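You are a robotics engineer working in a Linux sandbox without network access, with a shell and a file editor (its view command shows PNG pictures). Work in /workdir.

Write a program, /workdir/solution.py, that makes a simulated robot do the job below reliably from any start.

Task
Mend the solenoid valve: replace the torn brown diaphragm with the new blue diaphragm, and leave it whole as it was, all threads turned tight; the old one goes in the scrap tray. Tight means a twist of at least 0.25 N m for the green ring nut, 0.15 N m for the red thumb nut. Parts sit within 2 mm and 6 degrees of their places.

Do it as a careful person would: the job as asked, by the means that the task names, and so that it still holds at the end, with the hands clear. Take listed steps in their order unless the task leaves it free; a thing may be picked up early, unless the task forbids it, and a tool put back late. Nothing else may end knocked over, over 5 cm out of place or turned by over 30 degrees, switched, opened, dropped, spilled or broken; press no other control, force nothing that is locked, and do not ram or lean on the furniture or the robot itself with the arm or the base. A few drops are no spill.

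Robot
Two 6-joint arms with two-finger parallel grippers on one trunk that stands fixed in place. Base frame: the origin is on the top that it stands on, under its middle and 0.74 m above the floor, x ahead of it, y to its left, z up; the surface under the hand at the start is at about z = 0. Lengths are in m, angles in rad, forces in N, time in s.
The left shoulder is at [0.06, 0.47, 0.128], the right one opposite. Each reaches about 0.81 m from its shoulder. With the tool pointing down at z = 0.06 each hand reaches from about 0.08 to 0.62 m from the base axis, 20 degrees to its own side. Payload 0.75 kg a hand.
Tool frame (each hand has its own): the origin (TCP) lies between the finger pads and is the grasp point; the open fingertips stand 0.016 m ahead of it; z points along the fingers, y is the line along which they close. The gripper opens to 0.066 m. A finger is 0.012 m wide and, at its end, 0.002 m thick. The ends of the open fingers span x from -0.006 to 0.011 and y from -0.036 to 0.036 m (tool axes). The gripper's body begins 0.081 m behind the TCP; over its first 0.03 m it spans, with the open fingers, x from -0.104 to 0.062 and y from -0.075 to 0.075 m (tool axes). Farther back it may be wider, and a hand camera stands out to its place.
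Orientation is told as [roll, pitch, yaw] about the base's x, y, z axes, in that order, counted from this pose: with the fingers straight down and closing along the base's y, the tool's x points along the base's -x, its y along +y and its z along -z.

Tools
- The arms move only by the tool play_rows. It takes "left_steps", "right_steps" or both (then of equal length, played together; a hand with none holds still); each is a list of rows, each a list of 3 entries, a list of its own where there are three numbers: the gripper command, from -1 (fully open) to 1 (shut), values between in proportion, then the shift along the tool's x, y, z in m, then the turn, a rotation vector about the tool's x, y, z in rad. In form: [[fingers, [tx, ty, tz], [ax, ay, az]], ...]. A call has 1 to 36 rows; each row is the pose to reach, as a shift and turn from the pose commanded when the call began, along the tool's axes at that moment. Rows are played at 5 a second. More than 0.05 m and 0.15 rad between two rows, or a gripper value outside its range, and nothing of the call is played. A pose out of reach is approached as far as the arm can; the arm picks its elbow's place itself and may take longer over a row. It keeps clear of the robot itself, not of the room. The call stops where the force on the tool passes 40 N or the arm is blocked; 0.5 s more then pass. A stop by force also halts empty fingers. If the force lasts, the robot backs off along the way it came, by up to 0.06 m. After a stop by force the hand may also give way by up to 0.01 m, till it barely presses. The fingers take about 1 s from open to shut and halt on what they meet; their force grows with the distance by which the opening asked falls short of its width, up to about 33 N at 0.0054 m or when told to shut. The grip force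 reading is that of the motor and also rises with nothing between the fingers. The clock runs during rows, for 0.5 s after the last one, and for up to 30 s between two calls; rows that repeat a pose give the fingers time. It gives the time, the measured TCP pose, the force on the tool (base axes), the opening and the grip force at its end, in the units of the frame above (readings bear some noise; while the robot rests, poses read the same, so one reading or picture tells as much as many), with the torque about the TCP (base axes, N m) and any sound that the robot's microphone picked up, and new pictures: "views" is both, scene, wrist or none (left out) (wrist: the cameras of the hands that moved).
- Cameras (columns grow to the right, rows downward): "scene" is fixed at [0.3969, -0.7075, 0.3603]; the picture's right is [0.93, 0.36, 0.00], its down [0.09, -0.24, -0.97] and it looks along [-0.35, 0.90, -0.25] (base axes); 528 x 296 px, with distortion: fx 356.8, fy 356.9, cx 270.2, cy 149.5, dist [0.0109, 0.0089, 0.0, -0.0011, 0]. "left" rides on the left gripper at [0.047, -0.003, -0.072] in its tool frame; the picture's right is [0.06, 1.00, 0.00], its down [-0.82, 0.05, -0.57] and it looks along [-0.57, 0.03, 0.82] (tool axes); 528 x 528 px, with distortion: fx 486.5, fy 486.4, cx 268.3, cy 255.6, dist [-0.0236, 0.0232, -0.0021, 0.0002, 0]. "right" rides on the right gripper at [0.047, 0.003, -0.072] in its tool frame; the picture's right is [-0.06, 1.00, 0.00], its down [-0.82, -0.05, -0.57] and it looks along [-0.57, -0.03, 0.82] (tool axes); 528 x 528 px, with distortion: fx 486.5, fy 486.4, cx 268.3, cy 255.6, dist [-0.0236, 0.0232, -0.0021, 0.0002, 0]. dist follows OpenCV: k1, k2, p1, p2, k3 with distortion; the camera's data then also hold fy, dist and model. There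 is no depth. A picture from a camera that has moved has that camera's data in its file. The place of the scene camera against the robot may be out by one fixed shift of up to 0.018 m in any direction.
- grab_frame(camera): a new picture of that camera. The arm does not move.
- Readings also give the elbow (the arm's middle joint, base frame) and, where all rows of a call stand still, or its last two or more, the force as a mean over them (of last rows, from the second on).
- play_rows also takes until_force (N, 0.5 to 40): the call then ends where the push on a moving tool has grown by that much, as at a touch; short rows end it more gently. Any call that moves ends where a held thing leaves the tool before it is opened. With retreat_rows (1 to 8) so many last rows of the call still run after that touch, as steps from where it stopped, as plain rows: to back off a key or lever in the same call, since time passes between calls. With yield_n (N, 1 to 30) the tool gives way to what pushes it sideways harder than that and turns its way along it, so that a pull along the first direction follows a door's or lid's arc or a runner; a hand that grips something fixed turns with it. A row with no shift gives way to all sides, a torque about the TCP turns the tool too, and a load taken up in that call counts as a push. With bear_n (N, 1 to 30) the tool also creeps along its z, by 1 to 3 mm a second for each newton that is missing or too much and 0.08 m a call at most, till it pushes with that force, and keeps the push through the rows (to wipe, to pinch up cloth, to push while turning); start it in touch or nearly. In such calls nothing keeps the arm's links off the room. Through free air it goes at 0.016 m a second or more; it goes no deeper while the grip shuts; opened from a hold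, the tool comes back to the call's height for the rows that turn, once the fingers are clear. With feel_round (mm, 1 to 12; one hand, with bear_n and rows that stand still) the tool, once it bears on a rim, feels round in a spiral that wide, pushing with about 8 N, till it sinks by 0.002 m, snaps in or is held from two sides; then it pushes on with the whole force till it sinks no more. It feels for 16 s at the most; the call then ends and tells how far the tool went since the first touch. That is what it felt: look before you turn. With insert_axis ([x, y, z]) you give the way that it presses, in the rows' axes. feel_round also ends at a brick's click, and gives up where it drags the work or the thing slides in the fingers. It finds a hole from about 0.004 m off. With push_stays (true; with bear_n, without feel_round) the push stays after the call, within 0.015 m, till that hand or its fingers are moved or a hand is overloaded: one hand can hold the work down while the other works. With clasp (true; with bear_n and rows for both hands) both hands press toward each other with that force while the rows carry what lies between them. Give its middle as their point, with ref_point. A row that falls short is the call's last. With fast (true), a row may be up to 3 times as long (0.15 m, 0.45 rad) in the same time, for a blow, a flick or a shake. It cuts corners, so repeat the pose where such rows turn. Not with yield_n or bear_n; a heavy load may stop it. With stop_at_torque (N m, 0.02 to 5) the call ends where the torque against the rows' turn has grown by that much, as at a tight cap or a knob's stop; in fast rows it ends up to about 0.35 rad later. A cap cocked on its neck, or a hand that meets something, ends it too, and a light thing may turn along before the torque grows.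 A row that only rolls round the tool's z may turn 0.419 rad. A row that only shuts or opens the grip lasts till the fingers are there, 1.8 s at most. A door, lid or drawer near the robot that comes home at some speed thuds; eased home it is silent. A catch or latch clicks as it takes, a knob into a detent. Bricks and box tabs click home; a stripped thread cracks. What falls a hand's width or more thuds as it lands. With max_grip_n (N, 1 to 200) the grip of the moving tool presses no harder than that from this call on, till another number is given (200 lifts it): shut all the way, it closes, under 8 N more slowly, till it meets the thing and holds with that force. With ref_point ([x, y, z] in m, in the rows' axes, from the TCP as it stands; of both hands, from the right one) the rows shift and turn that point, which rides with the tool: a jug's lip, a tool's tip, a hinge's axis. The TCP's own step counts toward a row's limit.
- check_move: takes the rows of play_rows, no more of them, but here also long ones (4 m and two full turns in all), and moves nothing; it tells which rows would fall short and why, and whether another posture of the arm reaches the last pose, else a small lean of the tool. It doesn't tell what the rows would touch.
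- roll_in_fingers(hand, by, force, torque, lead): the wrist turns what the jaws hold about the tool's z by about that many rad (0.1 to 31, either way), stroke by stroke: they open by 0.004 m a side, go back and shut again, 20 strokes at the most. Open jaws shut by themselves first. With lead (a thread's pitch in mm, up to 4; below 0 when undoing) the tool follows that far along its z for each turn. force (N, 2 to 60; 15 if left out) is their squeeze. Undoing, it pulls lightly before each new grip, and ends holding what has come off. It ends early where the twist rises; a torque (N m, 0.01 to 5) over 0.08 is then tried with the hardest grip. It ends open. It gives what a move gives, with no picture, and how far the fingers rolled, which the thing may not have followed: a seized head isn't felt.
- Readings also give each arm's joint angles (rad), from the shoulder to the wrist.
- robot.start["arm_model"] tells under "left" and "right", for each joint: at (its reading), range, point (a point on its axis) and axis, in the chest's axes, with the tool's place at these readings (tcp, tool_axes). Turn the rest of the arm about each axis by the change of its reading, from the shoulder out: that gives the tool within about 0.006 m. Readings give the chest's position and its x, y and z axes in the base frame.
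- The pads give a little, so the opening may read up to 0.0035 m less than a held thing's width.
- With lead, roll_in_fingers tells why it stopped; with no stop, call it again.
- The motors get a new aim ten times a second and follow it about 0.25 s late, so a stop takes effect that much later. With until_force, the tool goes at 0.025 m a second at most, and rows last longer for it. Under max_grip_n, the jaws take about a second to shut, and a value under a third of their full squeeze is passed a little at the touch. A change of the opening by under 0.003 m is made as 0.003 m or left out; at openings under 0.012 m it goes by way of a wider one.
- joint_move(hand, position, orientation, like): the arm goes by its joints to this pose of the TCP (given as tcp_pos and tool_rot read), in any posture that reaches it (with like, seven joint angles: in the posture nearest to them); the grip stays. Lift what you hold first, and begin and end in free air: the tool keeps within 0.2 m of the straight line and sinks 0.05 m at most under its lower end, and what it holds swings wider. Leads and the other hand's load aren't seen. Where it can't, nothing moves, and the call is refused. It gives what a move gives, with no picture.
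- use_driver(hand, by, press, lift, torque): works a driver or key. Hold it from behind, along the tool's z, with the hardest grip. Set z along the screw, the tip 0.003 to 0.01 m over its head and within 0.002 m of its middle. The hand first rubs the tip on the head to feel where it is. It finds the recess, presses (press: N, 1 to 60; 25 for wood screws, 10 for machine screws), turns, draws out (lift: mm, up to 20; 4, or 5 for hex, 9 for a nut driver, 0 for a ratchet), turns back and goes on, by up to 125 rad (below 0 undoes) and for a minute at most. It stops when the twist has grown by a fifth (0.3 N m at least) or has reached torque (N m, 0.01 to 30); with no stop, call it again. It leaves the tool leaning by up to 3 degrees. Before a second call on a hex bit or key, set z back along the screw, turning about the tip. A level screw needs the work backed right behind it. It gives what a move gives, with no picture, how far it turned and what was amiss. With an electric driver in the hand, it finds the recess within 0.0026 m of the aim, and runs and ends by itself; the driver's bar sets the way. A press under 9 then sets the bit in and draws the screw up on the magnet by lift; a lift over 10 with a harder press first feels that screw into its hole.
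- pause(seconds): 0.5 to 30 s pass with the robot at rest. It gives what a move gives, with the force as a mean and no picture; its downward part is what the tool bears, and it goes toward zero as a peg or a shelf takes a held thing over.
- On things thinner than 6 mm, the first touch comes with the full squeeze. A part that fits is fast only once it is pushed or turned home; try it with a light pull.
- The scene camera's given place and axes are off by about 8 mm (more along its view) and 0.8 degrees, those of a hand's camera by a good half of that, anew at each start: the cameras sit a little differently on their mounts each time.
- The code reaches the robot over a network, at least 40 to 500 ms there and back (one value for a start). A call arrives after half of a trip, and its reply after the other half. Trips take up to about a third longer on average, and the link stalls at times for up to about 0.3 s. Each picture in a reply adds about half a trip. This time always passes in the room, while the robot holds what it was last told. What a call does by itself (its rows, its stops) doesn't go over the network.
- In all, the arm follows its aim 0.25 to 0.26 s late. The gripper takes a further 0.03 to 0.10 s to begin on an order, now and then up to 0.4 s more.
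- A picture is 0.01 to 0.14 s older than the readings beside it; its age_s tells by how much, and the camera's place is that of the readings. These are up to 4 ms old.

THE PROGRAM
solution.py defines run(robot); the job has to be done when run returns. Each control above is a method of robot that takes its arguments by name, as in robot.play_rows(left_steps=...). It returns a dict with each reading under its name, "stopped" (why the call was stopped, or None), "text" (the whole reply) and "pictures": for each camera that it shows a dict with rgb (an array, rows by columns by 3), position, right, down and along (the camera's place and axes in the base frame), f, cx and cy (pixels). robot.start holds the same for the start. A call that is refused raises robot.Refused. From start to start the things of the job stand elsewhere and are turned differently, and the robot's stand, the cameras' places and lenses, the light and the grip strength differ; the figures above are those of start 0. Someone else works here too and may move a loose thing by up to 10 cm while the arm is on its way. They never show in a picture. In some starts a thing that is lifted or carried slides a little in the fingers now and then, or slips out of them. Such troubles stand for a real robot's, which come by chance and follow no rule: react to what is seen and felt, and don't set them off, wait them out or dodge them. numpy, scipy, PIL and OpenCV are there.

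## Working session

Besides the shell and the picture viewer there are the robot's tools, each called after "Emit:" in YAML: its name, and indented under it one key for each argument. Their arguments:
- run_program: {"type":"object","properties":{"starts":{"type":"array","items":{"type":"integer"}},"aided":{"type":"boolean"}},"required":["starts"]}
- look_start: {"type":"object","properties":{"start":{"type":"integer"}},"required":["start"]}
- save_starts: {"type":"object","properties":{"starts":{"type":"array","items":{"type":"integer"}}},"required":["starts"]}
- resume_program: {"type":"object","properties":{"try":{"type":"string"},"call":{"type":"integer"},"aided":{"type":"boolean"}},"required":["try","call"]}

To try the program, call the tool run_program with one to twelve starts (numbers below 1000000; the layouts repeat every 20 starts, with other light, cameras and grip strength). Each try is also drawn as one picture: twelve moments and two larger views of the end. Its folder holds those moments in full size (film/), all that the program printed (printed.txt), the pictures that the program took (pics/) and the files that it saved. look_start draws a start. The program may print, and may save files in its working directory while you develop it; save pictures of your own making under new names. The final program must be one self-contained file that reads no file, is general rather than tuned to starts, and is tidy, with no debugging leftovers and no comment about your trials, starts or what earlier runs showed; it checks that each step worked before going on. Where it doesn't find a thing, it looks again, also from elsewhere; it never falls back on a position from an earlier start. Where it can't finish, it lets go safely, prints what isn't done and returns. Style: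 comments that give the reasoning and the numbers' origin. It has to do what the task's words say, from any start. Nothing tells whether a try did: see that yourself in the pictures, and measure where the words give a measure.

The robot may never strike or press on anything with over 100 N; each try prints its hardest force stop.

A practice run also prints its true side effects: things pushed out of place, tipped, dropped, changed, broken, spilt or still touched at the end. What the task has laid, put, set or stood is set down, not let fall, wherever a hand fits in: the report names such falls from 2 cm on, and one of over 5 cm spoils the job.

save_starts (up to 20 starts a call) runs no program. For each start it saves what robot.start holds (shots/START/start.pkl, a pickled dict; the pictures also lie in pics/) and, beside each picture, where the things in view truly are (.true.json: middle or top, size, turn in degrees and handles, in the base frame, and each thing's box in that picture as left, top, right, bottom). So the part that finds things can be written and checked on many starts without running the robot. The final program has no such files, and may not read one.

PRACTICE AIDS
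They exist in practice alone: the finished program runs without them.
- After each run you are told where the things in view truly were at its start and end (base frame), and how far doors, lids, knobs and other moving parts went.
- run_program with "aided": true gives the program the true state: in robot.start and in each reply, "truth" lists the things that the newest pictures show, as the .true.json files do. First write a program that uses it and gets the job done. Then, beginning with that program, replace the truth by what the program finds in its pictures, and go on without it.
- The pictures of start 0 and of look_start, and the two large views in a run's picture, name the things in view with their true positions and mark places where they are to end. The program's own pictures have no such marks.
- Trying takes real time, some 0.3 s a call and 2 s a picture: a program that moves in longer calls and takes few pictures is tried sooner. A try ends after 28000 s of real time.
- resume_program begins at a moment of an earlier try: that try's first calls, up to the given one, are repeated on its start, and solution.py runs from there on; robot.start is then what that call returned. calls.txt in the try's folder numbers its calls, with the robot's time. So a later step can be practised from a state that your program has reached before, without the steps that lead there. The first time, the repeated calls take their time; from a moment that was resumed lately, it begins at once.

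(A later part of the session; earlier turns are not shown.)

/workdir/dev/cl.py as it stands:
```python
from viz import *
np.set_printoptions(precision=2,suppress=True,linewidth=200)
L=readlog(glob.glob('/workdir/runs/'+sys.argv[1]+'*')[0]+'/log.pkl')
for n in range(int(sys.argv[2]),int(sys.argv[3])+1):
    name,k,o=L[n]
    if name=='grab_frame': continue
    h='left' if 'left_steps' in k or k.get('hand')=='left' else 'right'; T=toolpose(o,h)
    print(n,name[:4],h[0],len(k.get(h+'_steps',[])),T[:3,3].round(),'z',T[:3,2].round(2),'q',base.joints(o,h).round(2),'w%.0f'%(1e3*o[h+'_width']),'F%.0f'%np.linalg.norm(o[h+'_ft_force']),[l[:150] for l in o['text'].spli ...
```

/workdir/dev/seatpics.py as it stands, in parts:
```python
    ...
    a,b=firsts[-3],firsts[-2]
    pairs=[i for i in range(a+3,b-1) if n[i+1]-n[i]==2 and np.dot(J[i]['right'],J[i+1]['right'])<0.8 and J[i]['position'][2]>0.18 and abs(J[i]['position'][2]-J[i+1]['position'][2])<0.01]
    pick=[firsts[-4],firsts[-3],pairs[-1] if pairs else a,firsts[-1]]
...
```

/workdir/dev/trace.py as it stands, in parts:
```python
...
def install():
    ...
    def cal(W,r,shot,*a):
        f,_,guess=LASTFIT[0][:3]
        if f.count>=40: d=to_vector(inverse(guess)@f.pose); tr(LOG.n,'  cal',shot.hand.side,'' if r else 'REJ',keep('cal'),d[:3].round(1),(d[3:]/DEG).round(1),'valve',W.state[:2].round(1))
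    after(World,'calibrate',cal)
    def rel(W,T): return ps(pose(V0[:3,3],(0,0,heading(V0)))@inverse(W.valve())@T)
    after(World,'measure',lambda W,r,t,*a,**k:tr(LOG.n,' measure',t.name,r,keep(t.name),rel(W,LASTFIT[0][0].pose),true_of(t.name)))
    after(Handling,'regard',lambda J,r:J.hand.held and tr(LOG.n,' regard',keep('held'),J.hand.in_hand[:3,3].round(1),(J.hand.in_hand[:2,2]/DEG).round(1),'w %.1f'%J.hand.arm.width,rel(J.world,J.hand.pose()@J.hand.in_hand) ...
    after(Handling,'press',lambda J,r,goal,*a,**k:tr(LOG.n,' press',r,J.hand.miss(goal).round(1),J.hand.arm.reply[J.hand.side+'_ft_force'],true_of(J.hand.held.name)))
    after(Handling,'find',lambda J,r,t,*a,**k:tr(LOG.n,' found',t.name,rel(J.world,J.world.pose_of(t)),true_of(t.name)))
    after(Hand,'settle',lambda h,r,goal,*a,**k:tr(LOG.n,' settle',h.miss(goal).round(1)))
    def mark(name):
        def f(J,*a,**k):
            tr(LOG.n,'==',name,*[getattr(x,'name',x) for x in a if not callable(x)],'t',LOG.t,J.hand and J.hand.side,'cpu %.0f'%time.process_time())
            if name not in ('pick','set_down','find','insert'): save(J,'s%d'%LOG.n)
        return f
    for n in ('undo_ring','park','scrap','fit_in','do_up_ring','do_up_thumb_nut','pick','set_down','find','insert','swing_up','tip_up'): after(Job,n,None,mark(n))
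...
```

```bash
cd /workdir && python3 dev/seatpics.py 068; sed -i "s/after(Handling,'find'/after(Looking,'find'/" dev/trace.py; ./mk
```

```text
(no output)
```

View /workdir/tmp/seat_068.png

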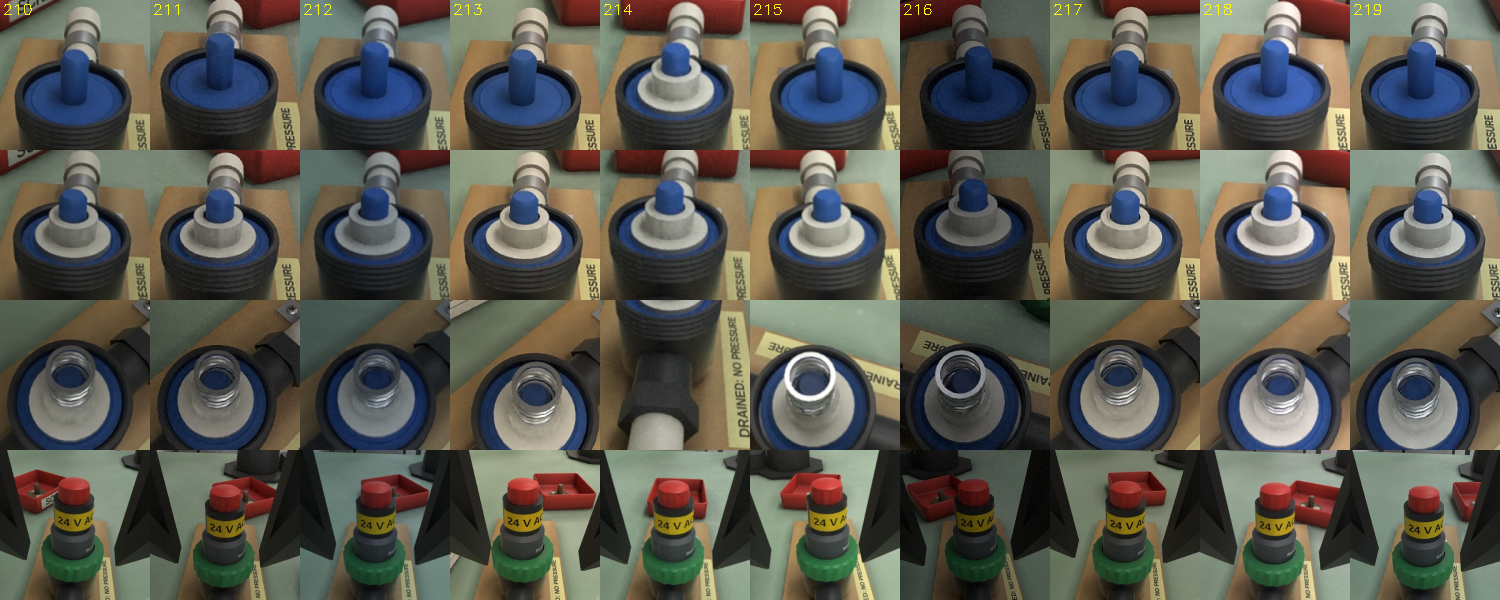

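Emit:
run_program:
  starts: [201]
  aided: true

```text
start 201: the program ran to its end; ended at 901 s after 490 calls; force stops 0; side effects: none; picture: runs/069_start201/film.png
truly, at the start (base frame, m): new blue diaphragm middle [0.289, 0.274, 0.013], turned 39.0 degrees; grey valve bonnet middle [0.25, 0.0, 0.097], turned -90.0 degrees; solenoid coil middle [0.25, -0.009, 0.11], turned -90.0 degrees; green ring nut middle [0.25, 0.0, 0.065], turned -90.0 degrees; red thumb nut middle [0.25, 0.0, 0.13], turned -90.0 degrees; leaflet middle [0.513, -0.024, 0.133], turned -110.0 degrees; scrap tray middle [0.139, -0.252, 0.018], turned -56.0 degrees
truly, at the end (base frame, m): grey valve bonnet middle [0.25, 0.0, 0.097], turned -91.0 degrees; solenoid coil middle [0.25, -0.01, 0.11], turned -91.0 degrees; green ring nut middle [0.25, 0.0, 0.065], turned 51.0 degrees; red thumb nut middle [0.25, 0.0, 0.13], turned -93.0 degrees; torn brown diaphragm middle [0.139, -0.251, 0.017], turned -90.0 degrees; scrap tray middle [0.139, -0.252, 0.018], turned -56.0 degrees
```

```bash
cd /workdir && cp tmp/solution_v7.py solution.py; grep "settle\|PRINT\|== \|press" runs/069*/trace.txt | cut -c1-120; n=$(grep "== do_up_thumb" runs/069*/trace.txt | head -1 | cut -d' ' -f1); python3 dev/cl.py 069 $n $((n+32)) | cut -c1-120
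```

```text
25 == undo_ring t 43.6 right cpu 21
37  settle [-0.3  0.3 -0.3]
126 == park valve head t 233.5 left cpu 25
126 == pick valve head t 233.5 left cpu 25
134  settle [-0.  -0.2  1.4]
136 == set_down [135.  75.   0.] t 250.7 left cpu 26
141  press True [-0.6  0.8 -0.2] [-1.3, -6.6, 10.8] TRUE 137 78 foot 0 yaw -90 tilt 1
146 == park spring t 266.7 left cpu 26
146 == pick spring t 266.7 left cpu 26
154  settle [ 0.3  0.4 -0.8]
156 == set_down [355. 150.   0.] t 285.2 left cpu 27
162  press True [ 0.4 -0.1  0.3] [3.2, -4.5, 10.4] TRUE 359 152 foot 0 yaw -89 tilt 0
167 == park white backing plate t 302.9 left cpu 27
167 == pick white backing plate t 302.9 left cpu 27
175  settle [-0. -0.  0.]
177 == set_down [140. 165.   0.] t 321.5 left cpu 28
183  press True [ 0.1 -0.9 -0.9] [0.2, -3.7, 10.9] TRUE 143 169 foot 0 yaw -89 tilt 0
188 == scrap t 339.6 left cpu 28
189 == pick torn brown diaphragm t 344.6 right cpu 29
197  settle [ 0.3 -0.4  0.2]
201 == set_down [ 133.92 -254.64    4.  ] t 367.2 right cpu 29
207  press True [-0.4  0.8  0. ] [-2.2, 0.7, 15.1] TRUE 139 -251 foot 4 yaw -90 tilt 0
213 == fit_in new blue diaphragm t 389.1 right cpu 30
214 == pick new blue diaphragm t 393.8 left cpu 30
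222  settle [-0.2  0.4  0.5]
224 == insert t 411.3 left cpu 31
235  settle [ 0.2  0.6 -0.3]
239  press True [-0.3  0.5 -0.3] [3.6, -6.1, 8.6] TRUE 250 1 foot 58 yaw 39 tilt 1
247 == fit_in white backing plate t 450.6 left cpu 32
247 == pick white backing plate t 450.6 left cpu 32
255  settle [ 0.1 -0.5  0.5]
257 == insert t 468.5 left cpu 32
263  settle [ 0.  -0.4 -0.2]
269  settle [ 0.1  0.3 -0.4]
276  press True [ 0.3  0.2 -0.6] [2.6, -4.7, 6.4] TRUE 250 0 foot 64 yaw -89 tilt 1
284 == fit_in spring t 513.1 left cpu 34
284 == pick spring t 513.1 left cpu 34
297  settle [-0.7 -0.5  0.3]
299 == insert t 539.8 left cpu 35
305  settle [-0.1  0.6  0.1]
310  press True [-0.1 -0.4 -2.2] [2.5, -5.6, 7.6] TRUE 250 -1 foot 74 yaw -78 tilt 0
318 == fit_in valve head t 570.5 left cpu 36
318 == pick valve head t 570.5 left cpu 36
326  settle [-0.5  0.1 -0. ]
328 == insert t 589.6 left cpu 37
334  settle [ 0.  -0.3  0.6]
339  press True [ 0.3 -0.8 -0.6] [5.9, -16.2, 15.2] TRUE 250 0 foot 61 yaw -90 tilt 0
347 == do_up_ring t 620.4 left cpu 38
358  settle [-0.5 -0.1  0.3]
PRINT The green ring nut took 0.47 N m (0.25 N m are asked for).
467 == do_up_thumb_nut t 861.6 left cpu 42
473  settle [0.2 0.4 1.2]
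PRINT The red thumb nut took 0.29 N m (0.15 N m are asked for).
PRINT The valve is mended.
467 play l 9 [251.  -6. 166.] z [ 0.05  0.01 -1.  ] q [ 1.21  0.57  0.95 -0.05  1.62  0.32] w66 F27 []
468 play l 10 [250.  -5. 176.] z [ 0.06  0.   -1.  ] q [ 1.21  0.56  0.93 -0.06  1.63 -0.44] w66 F9 []
469 play l 2 [250.  -5. 176.] z [ 0.06  0.   -1.  ] q [ 1.21  0.56  0.93 -0.06  1.63 -0.44] w43 F7 []
470 play l 5 [250.  -6. 157.] z [ 0.06  0.01 -1.  ] q [ 1.21  0.56  1.   -0.06  1.58 -0.44] w43 F29 []
471 play l 3 [250.  -5. 149.] z [ 0.06  0.01 -1.  ] q [ 1.21  0.56  1.02 -0.06  1.55 -0.44] w43 F29 []
472 play l 2 [250.  -6. 144.] z [ 0.06  0.01 -1.  ] q [ 1.22  0.56  1.04 -0.06  1.53 -0.44] w43 F17 []
473 play l 2 [249.  -5. 142.] z [ 0.06  0.01 -1.  ] q [ 1.22  0.56  1.05 -0.06  1.52 -0.44] w43 F20 []
474 play l 1 [249.  -5. 142.] z [ 0.06  0.01 -1.  ] q [ 1.22  0.56  1.05 -0.06  1.52 -0.44] w43 F21 []
475 play l 1 [249.  -5. 142.] z [ 0.06  0.01 -1.  ] q [ 1.22  0.56  1.05 -0.06  1.52 -0.47] w43 F15 []
476 play l 1 [249.  -5. 142.] z [ 0.06  0.01 -1.  ] q [ 1.22  0.56  1.05 -0.06  1.52 -0.49] w43 F16 []
477 play l 1 [249.  -5. 142.] z [ 0.06  0.01 -1.  ] q [ 1.22  0.56  1.05 -0.06  1.52 -0.51] w43 F21 []
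478 play l 2 [249.  -5. 142.] z [ 0.06  0.01 -1.  ] q [ 1.22  0.56  1.05 -0.06  1.52 -0.51] w23 F13 []
479 play l 1 [249.  -5. 142.] z [ 0.06  0.01 -1.  ] q [ 1.22  0.55  1.05 -0.06  1.52 -0.51] w23 F24 []
480 play l 1 [249.  -5. 142.] z [ 0.06  0.01 -1.  ] q [ 1.22  0.55  1.05 -0.06  1.52 -0.51] w23 F3 []
481 play l 1 [249.  -5. 142.] z [ 0.06  0.01 -1.  ] q [ 1.22  0.55  1.05 -0.06  1.52 -0.52] w23 F5 []
482 play l 1 [249.  -5. 142.] z [ 0.06  0.01 -1.  ] q [ 1.22  0.55  1.05 -0.06  1.52 -0.53] w23 F6 []
483 play l 1 [249.  -5. 142.] z [ 0.06  0.01 -1.  ] q [ 1.22  0.55  1.05 -0.06  1.52 -0.55] w23 F5 []
484 play l 2 [249.  -5. 142.] z [ 0.06  0.01 -1.  ] q [ 1.22  0.55  1.05 -0.06  1.52 -0.57] w43 F5 []
485 play l 6 [248.  -5. 175.] z [ 0.06  0.01 -1.  ] q [ 1.22  0.56  0.94 -0.06  1.64 -0.57] w43 F28 []
486 play l 7 [248.  72. 143.] z [ 0.04 -0.32 -0.95] q [ 1.08  0.11  1.76  0.14  0.97 -0.66] w43 F10 []
488 play l 12 [191.  42. 152.] z [ 0.3  -0.23 -0.92] q [ 1.39  0.13  1.71 -0.3   1.02  0.72] w43 F8 []
490 play l 17 [246. 415. 317.] z [-0.12  0.1  -0.99] q [ 0.34 -0.4   1.68 -0.06  2.02 -0.09] w43 F15 []Traceback (most recent call last):
  File "/workdir/dev/cl.py", line 5, in <module>
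    name,k,o=L[n]
             ~^^^
IndexError: list index out of range
```

```bash
cd /workdir && cmp solution.py tmp/solution_v7.py && sed -i "s/and J\[i\]\['position'\]\[2\]>0.18 and abs(J\[i\]\['position'\]\[2\]-J\[i+1\]\['position'\]\[2\])<0.01/and J[i]['position'][2]>0.17 and abs(J[i]['position'][2]-J[i+1]['position'][2])<0.02/; s/n\[i+1\]-n\[i\]==2/n[i+1]-n[i]<=3/" dev/seatpics.py && python3 dev/seatpics.py 068_start214; ls runs/068_start214/pics/*.png | xargs -n1 basename | tr '\n' ' '
```

```text
000_left.png 000_right.png 000_scene.png 008_left.png 010_left.png 013_left.png 015_left.png 018_left.png 022_right.png 024_right.png 027_right.png 029_right.png 032_right.png 038_left.png 040_left.png 043_left.png 057_left.png 067_left.png 075_left.png 081_left.png 092_left.png 099_left.png 106_left.png 118_left.png 127_left.png 137_left.png 148_left.png 157_left.png 162_left.png 172_left.png 181_left.png 184_left.png 194_left.png 204_left.png 207_left.png 217_left.png 227_left.png 230_left.png 240_left.png 253_right.png 263_right.png 266_right.png 276_right.png 281_left.png 296_left.png 301_left.png 311_left.png 313_left.png 316_left.png 326_left.png 331_left.png 344_left.png 346_left.png 349_left.png 354_left.png 356_left.png 359_left.png 361_left.png 364_left.png 374_left.png 385_left.png 400_left.png 405_left.png 415_left.png 418_left.png 421_left.png 431_left.png 436_left.png 446_left.png 448_left.png 451_left.png 453_left.png 455_left.png 473_left.png 480_left.png 489_left.png 498_left.png 509_left.png 520_left.png 529_left.png 535_left.png 543_left.png 554_left.png 561_left.png 591_left.png 593_left.png 
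```

View /workdir/tmp/seat_068_start214.png

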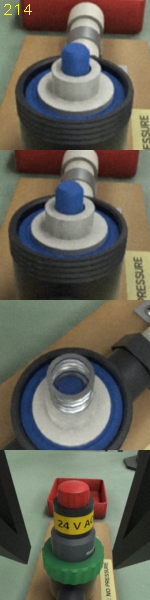

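Emit:
run_program:
  starts: [3020,4121,5222,6323,7424,8525,9626,10727,11828,12929,13030,14131]

```text
start 3020: the program ran to its end; ended at 714 s after 474 calls; force stops 0; side effects: none; picture: runs/070_start3020/film.png
truly, at the start (base frame, m): new blue diaphragm middle [0.134, -0.232, 0.013], turned -95.0 degrees; grey valve bonnet middle [0.15, 0.0, 0.097], turned 90.0 degrees; solenoid coil middle [0.15, 0.009, 0.11], turned 90.0 degrees; green ring nut middle [0.15, 0.0, 0.065], turned 90.0 degrees; red thumb nut middle [0.15, 0.0, 0.13], turned 90.0 degrees; scrap tray top [0.112, 0.259, 0.004], turned 74.0 degrees; scrap tray middle [0.112, 0.259, 0.018], turned 74.0 degrees
truly, at the end (base frame, m): grey valve bonnet middle [0.15, 0.0, 0.097], turned 90.0 degrees; solenoid coil middle [0.15, 0.01, 0.11], turned 90.0 degrees; green ring nut middle [0.15, 0.0, 0.065], turned -126.0 degrees; red thumb nut middle [0.15, 0.0, 0.13], turned 89.0 degrees; torn brown diaphragm middle [0.112, 0.26, 0.017], turned 67.0 degrees; scrap tray top [0.112, 0.259, 0.004], turned 74.0 degrees; scrap tray middle [0.112, 0.259, 0.018], turned 74.0 degrees
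The green ring nut took 0.50 N m (0.25 N m are asked for).
The red thumb nut took 0.32 N m (0.15 N m are asked for).
The valve is mended.

start 4121: the program ran to its end; ended at 783 s after 533 calls; force stops 0; side effects: none; picture: runs/070_start4121/film.png
truly, at the start (base frame, m): new blue diaphragm middle [0.289, 0.274, 0.013], turned 39.0 degrees; grey valve bonnet middle [0.25, 0.0, 0.097], turned -90.0 degrees; solenoid coil middle [0.25, -0.009, 0.11], turned -90.0 degrees; green ring nut middle [0.25, 0.0, 0.065], turned -90.0 degrees; red thumb nut middle [0.25, 0.0, 0.13], turned -90.0 degrees; leaflet middle [0.513, -0.024, 0.133], turned -110.0 degrees; scrap tray middle [0.139, -0.252, 0.018], turned -56.0 degrees
truly, at the end (base frame, m): grey valve bonnet middle [0.25, 0.001, 0.097], turned -90.0 degrees; solenoid coil middle [0.25, -0.009, 0.11], turned -90.0 degrees; green ring nut middle [0.25, 0.0, 0.065], turned 51.0 degrees; red thumb nut middle [0.25, 0.001, 0.13], turned -91.0 degrees; torn brown diaphragm middle [0.138, -0.252, 0.017], turned -90.0 degrees; scrap tray middle [0.139, -0.252, 0.018], turned -56.0 degrees
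The green ring nut took 0.48 N m (0.25 N m are asked for).
The red thumb nut took 0.30 N m (0.15 N m are asked for).
The valve is mended.

start 5222: the program ran to its end; ended at 942 s after 506 calls; force stops 0; side effects: none; picture: runs/070_start5222/film.png
truly, at the start (base frame, m): new blue diaphragm middle [0.324, 0.136, 0.013], turned -22.0 degrees; grey valve bonnet middle [0.2, 0.05, 0.097], turned -90.0 degrees; solenoid coil middle [0.2, 0.041, 0.11], turned -90.0 degrees; green ring nut middle [0.2, 0.05, 0.065], turned -90.0 degrees; red thumb nut middle [0.2, 0.05, 0.13], turned -90.0 degrees; scrap tray top [0.25, -0.178, 0.004], turned -71.0 degrees; scrap tray middle [0.25, -0.178, 0.018], turned -71.0 degrees; leaflet middle [0.532, -0.066, 0.133], turned -104.0 degrees
truly, at the end (base frame, m): grey valve bonnet middle [0.2, 0.05, 0.097], turned -90.0 degrees; solenoid coil middle [0.2, 0.041, 0.11], turned -90.0 degrees; green ring nut middle [0.2, 0.05, 0.065], turned 55.0 degrees; red thumb nut middle [0.2, 0.05, 0.13], turned -91.0 degrees; torn brown diaphragm middle [0.249, -0.174, 0.017], turned -90.0 degrees; scrap tray top [0.25, -0.178, 0.004], turned -71.0 degrees; scrap tray middle [0.25, -0.178, 0.018], turned -71.0 degrees
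Trouble: the white backing plate had moved
Trouble: the valve head slipped out of the fingers
The green ring nut took 0.51 N m (0.25 N m are asked for).
The red thumb nut took 0.29 N m (0.15 N m are asked for).
The valve is mended.

start 6323: the program ran to its end; ended at 760 s after 483 calls; force stops 0; side effects: none; picture: runs/070_start6323/film.png
truly, at the start (base frame, m): new blue diaphragm middle [0.185, 0.276, 0.013], turned -102.0 degrees; grey valve bonnet middle [0.2, 0.05, 0.097], turned -90.0 degrees; solenoid coil middle [0.2, 0.041, 0.11], turned -90.0 degrees; green ring nut middle [0.2, 0.05, 0.065], turned -90.0 degrees; red thumb nut middle [0.2, 0.05, 0.13], turned -90.0 degrees; leaflet middle [0.457, 0.063, 0.133], turned -80.0 degrees; scrap tray middle [0.198, -0.231, 0.018], turned -113.0 degrees
truly, at the end (base frame, m): grey valve bonnet middle [0.2, 0.05, 0.097], turned -90.0 degrees; solenoid coil middle [0.2, 0.04, 0.11], turned -90.0 degrees; green ring nut middle [0.2, 0.05, 0.065], turned 53.0 degrees; red thumb nut middle [0.2, 0.05, 0.13], turned -90.0 degrees; torn brown diaphragm middle [0.199, -0.23, 0.017], turned -90.0 degrees; scrap tray top [0.198, -0.231, 0.004], turned -113.0 degrees; scrap tray middle [0.198, -0.231, 0.018], turned -113.0 degrees
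The green ring nut took 0.45 N m (0.25 N m are asked for).
The red thumb nut took 0.29 N m (0.15 N m are asked for).
The valve is mended.

start 7424: the program ran to its end; ended at 754 s after 476 calls; force stops 0; side effects: none; picture: runs/070_start7424/film.png
truly, at the start (base frame, m): new blue diaphragm middle [0.137, 0.047, 0.013], turned -46.0 degrees; grey valve bonnet middle [0.3, 0.15, 0.097], turned -90.0 degrees; solenoid coil middle [0.3, 0.141, 0.11], turned -90.0 degrees; green ring nut middle [0.3, 0.15, 0.065], turned -90.0 degrees; red thumb nut middle [0.3, 0.15, 0.13], turned -90.0 degrees; leaflet middle [0.621, 0.097, 0.133], turned -96.0 degrees
truly, at the end (base frame, m): grey valve bonnet middle [0.3, 0.151, 0.097], turned -90.0 degrees; solenoid coil middle [0.3, 0.141, 0.11], turned -90.0 degrees; green ring nut middle [0.3, 0.15, 0.065], turned 47.0 degrees; red thumb nut middle [0.3, 0.151, 0.13], turned -91.0 degrees; torn brown diaphragm middle [0.336, -0.1, 0.017], turned -91.0 degrees; scrap tray middle [0.335, -0.101, 0.018], turned -58.0 degrees
The green ring nut took 0.45 N m (0.25 N m are asked for).
The red thumb nut took 0.29 N m (0.15 N m are asked for).
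The valve is mended.

start 8525: the program ran to its end; ended at 790 s after 510 calls; force stops 0; side effects: none; picture: runs/070_start8525/film.png
truly, at the start (base frame, m): new blue diaphragm middle [0.14, 0.049, 0.013], turned -165.0 degrees; grey valve bonnet middle [0.3, 0.15, 0.097], turned -90.0 degrees; solenoid coil middle [0.3, 0.141, 0.11], turned -90.0 degrees; green ring nut middle [0.3, 0.15, 0.065], turned -90.0 degrees; red thumb nut middle [0.3, 0.15, 0.13], turned -90.0 degrees; leaflet middle [0.487, 0.041, 0.133], turned -91.0 degrees
truly, at the end (base frame, m): grey valve bonnet middle [0.3, 0.15, 0.097], turned -89.0 degrees; solenoid coil middle [0.3, 0.14, 0.11], turned -89.0 degrees; green ring nut middle [0.3, 0.15, 0.065], turned 61.0 degrees; red thumb nut middle [0.3, 0.15, 0.13], turned -90.0 degrees; torn brown diaphragm middle [0.242, -0.085, 0.017], turned -90.0 degrees; scrap tray middle [0.241, -0.085, 0.018], turned -75.0 degrees
Trouble: the new blue diaphragm had moved
The green ring nut took 0.45 N m (0.25 N m are asked for).
The red thumb nut took 0.32 N m (0.15 N m are asked for).
The valve is mended.

start 9626: the program ran to its end; ended at 898 s after 514 calls; force stops 0; side effects: none; picture: runs/070_start9626/film.png
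truly, at the start (base frame, m): new blue diaphragm middle [0.231, -0.167, 0.013], turned 92.0 degrees; grey valve bonnet middle [0.1, 0.0, 0.097], turned 90.0 degrees; solenoid coil middle [0.1, 0.009, 0.11], turned 90.0 degrees; green ring nut middle [0.1, 0.0, 0.065], turned 90.0 degrees; red thumb nut middle [0.1, 0.0, 0.13], turned 90.0 degrees; scrap tray middle [0.092, 0.25, 0.018], turned 106.0 degrees
truly, at the end (base frame, m): grey valve bonnet middle [0.101, 0.0, 0.097], turned 89.0 degrees; solenoid coil middle [0.101, 0.009, 0.11], turned 89.0 degrees; green ring nut middle [0.1, 0.0, 0.065], turned -124.0 degrees; red thumb nut middle [0.101, 0.0, 0.13], turned 89.0 degrees; torn brown diaphragm middle [0.092, 0.247, 0.017], turned 45.0 degrees; scrap tray top [0.092, 0.249, 0.004], turned 106.0 degrees; scrap tray middle [0.092, 0.249, 0.018], turned 106.0 degrees
The green ring nut took 0.45 N m (0.25 N m are asked for).
The red thumb nut took 0.26 N m (0.15 N m are asked for).
The valve is mended.

start 10727: the program ran to its end; ended at 944 s after 495 calls; force stops 0; side effects: none; picture: runs/070_start10727/film.png
truly, at the start (base frame, m): grey valve bonnet middle [0.2, -0.05, 0.097], turned -90.0 degrees; solenoid coil middle [0.2, -0.059, 0.11], turned -90.0 degrees; green ring nut middle [0.2, -0.05, 0.065], turned -90.0 degrees; red thumb nut middle [0.2, -0.05, 0.13], turned -90.0 degrees; scrap tray top [0.274, -0.266, 0.004], turned -128.0 degrees; leaflet middle [0.475, 0.085, 0.133], turned -107.0 degrees; scrap tray middle [0.274, -0.266, 0.018], turned -128.0 degrees
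truly, at the end (base frame, m): new blue diaphragm middle [0.2, -0.05, 0.071], turned -46.0 degrees; valve spring middle [0.201, -0.05, 0.083], turned -95.0 degrees; grey valve bonnet middle [0.2, -0.05, 0.097], turned -91.0 degrees; solenoid coil middle [0.2, -0.06, 0.11], turned -91.0 degrees; green ring nut middle [0.2, -0.05, 0.065], turned 54.0 degrees; red thumb nut middle [0.2, -0.05, 0.13], turned -93.0 degrees; torn brown diaphragm middle [0.274, -0.265, 0.017], turned -85.0 degrees; scrap tray top [0.274, -0.265, 0.004], turned -128.0 degrees; scrap tray middle [0.274, -0.265, 0.018], turned -128.0 degrees
The green ring nut took 0.56 N m (0.25 N m are asked for).
The red thumb nut took 0.27 N m (0.15 N m are asked for).
The valve is mended.

start 11828: the program ran to its end; ended at 853 s after 514 calls; force stops 0; side effects: none; picture: runs/070_start11828/film.png
truly, at the start (base frame, m): new blue diaphragm middle [0.075, 0.18, 0.013], turned 34.0 degrees; grey valve bonnet middle [0.3, 0.05, 0.097], turned -90.0 degrees; solenoid coil middle [0.3, 0.041, 0.11], turned -90.0 degrees; green ring nut middle [0.3, 0.05, 0.065], turned -90.0 degrees; red thumb nut middle [0.3, 0.05, 0.13], turned -90.0 degrees; scrap tray top [0.303, -0.174, 0.004], turned -80.0 degrees; scrap tray middle [0.303, -0.174, 0.018], turned -80.0 degrees; leaflet middle [0.661, -0.05, 0.133], turned -93.0 degrees
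truly, at the end (base frame, m): grey valve bonnet middle [0.3, 0.05, 0.097], turned -90.0 degrees; solenoid coil middle [0.301, 0.04, 0.11], turned -90.0 degrees; green ring nut middle [0.3, 0.05, 0.065], turned 51.0 degrees; red thumb nut middle [0.3, 0.05, 0.13], turned -90.0 degrees; torn brown diaphragm middle [0.303, -0.174, 0.017], turned -68.0 degrees; scrap tray middle [0.303, -0.174, 0.018], turned -80.0 degrees
The green ring nut took 0.47 N m (0.25 N m are asked for).
The red thumb nut took 0.22 N m (0.15 N m are asked for).
The valve is mended.

start 12929: the program ran to its end; ended at 782 s after 504 calls; force stops 0; side effects: none; picture: runs/070_start12929/film.png
truly, at the start (base frame, m): new blue diaphragm middle [0.109, -0.155, 0.013], turned -118.0 degrees; grey valve bonnet middle [0.15, 0.1, 0.097], turned 90.0 degrees; solenoid coil middle [0.15, 0.109, 0.11], turned 90.0 degrees; green ring nut middle [0.15, 0.1, 0.065], turned 90.0 degrees; red thumb nut middle [0.15, 0.1, 0.13], turned 90.0 degrees
truly, at the end (base frame, m): grey valve bonnet middle [0.151, 0.1, 0.097], turned 90.0 degrees; solenoid coil middle [0.151, 0.109, 0.11], turned 90.0 degrees; green ring nut middle [0.15, 0.1, 0.065], turned -127.0 degrees; red thumb nut middle [0.151, 0.1, 0.13], turned 89.0 degrees; torn brown diaphragm middle [0.013, 0.25, 0.017], turned 90.0 degrees; scrap tray middle [0.015, 0.251, 0.018], turned 91.0 degrees
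The green ring nut took 0.45 N m (0.25 N m are asked for).
The red thumb nut took 0.30 N m (0.15 N m are asked for).
The valve is mended.

start 13030: the program ran to its end; ended at 816 s after 499 calls; force stops 0; side effects: none; picture: runs/070_start13030/film.png
truly, at the start (base frame, m): new blue diaphragm middle [0.131, 0.183, 0.013], turned 63.0 degrees; grey valve bonnet middle [0.3, 0.05, 0.097], turned -90.0 degrees; solenoid coil middle [0.3, 0.041, 0.11], turned -90.0 degrees; green ring nut middle [0.3, 0.05, 0.065], turned -90.0 degrees; red thumb nut middle [0.3, 0.05, 0.13], turned -90.0 degrees; scrap tray top [0.393, -0.192, 0.004], turned -121.0 degrees; scrap tray middle [0.393, -0.192, 0.018], turned -121.0 degrees; leaflet middle [0.615, 0.166, 0.133], turned -102.0 degrees
truly, at the end (base frame, m): grey valve bonnet middle [0.3, 0.05, 0.097], turned -90.0 degrees; solenoid coil middle [0.3, 0.041, 0.11], turned -90.0 degrees; green ring nut middle [0.3, 0.05, 0.065], turned 52.0 degrees; red thumb nut middle [0.3, 0.05, 0.13], turned -91.0 degrees; torn brown diaphragm middle [0.39, -0.193, 0.017], turned -43.0 degrees; scrap tray top [0.393, -0.191, 0.004], turned -121.0 degrees; scrap tray middle [0.393, -0.191, 0.018], turned -121.0 degrees
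The green ring nut took 0.49 N m (0.25 N m are asked for).
The red thumb nut took 0.35 N m (0.15 N m are asked for).
The valve is mended.

start 14131: the program ran to its end; ended at 794 s after 501 calls; force stops 0; side effects: none; picture: runs/070_start14131/film.png
truly, at the start (base frame, m): new blue diaphragm middle [0.259, 0.254, 0.013], turned 42.0 degrees; grey valve bonnet middle [0.15, 0.0, 0.097], turned -90.0 degrees; solenoid coil middle [0.15, -0.009, 0.11], turned -90.0 degrees; green ring nut middle [0.15, 0.0, 0.065], turned -90.0 degrees; red thumb nut middle [0.15, 0.0, 0.13], turned -90.0 degrees; leaflet middle [0.502, 0.001, 0.133], turned -77.0 degrees; scrap tray middle [0.108, -0.244, 0.018], turned -59.0 degrees
truly, at the end (base frame, m): grey valve bonnet middle [0.15, 0.0, 0.097], turned -89.0 degrees; solenoid coil middle [0.15, -0.009, 0.11], turned -89.0 degrees; green ring nut middle [0.15, 0.0, 0.065], turned 58.0 degrees; red thumb nut middle [0.15, 0.0, 0.13], turned -89.0 degrees; torn brown diaphragm middle [0.109, -0.241, 0.017], turned -90.0 degrees; scrap tray middle [0.108, -0.243, 0.018], turned -59.0 degrees; silicone grease tub middle [0.555, -0.44, 0.03], turned -75.0 degrees
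The green ring nut took 0.45 N m (0.25 N m are asked for).
The red thumb nut took 0.32 N m (0.15 N m are asked for).
The valve is mended.
```

```bash
cd /workdir && sed -i "s/d\[-3:\]/d.split('start')[1]/" dev/seatpics.py && python3 dev/seatpics.py 070; python3 - <<'E'
import glob,cv2,numpy as np
fs=sorted(glob.glob('/workdir/runs/070_start5222/pics/*.png'))
sel=fs[-32:-20]
ims=[cv2.putText(cv2.resize(cv2.imread(f)[::-1,::-1],(240,240),interpolation=cv2.INTER_AREA),f.split('/')[-1][:3],(2,14),0,0.5,(0,255,255)) for f in sel]
cv2.imwrite('/workdir/tmp/slip5222.png',np.vstack([np.hstack(ims[:6]),np.hstack(ims[6:])]))
E
```

```text
(no output)
```

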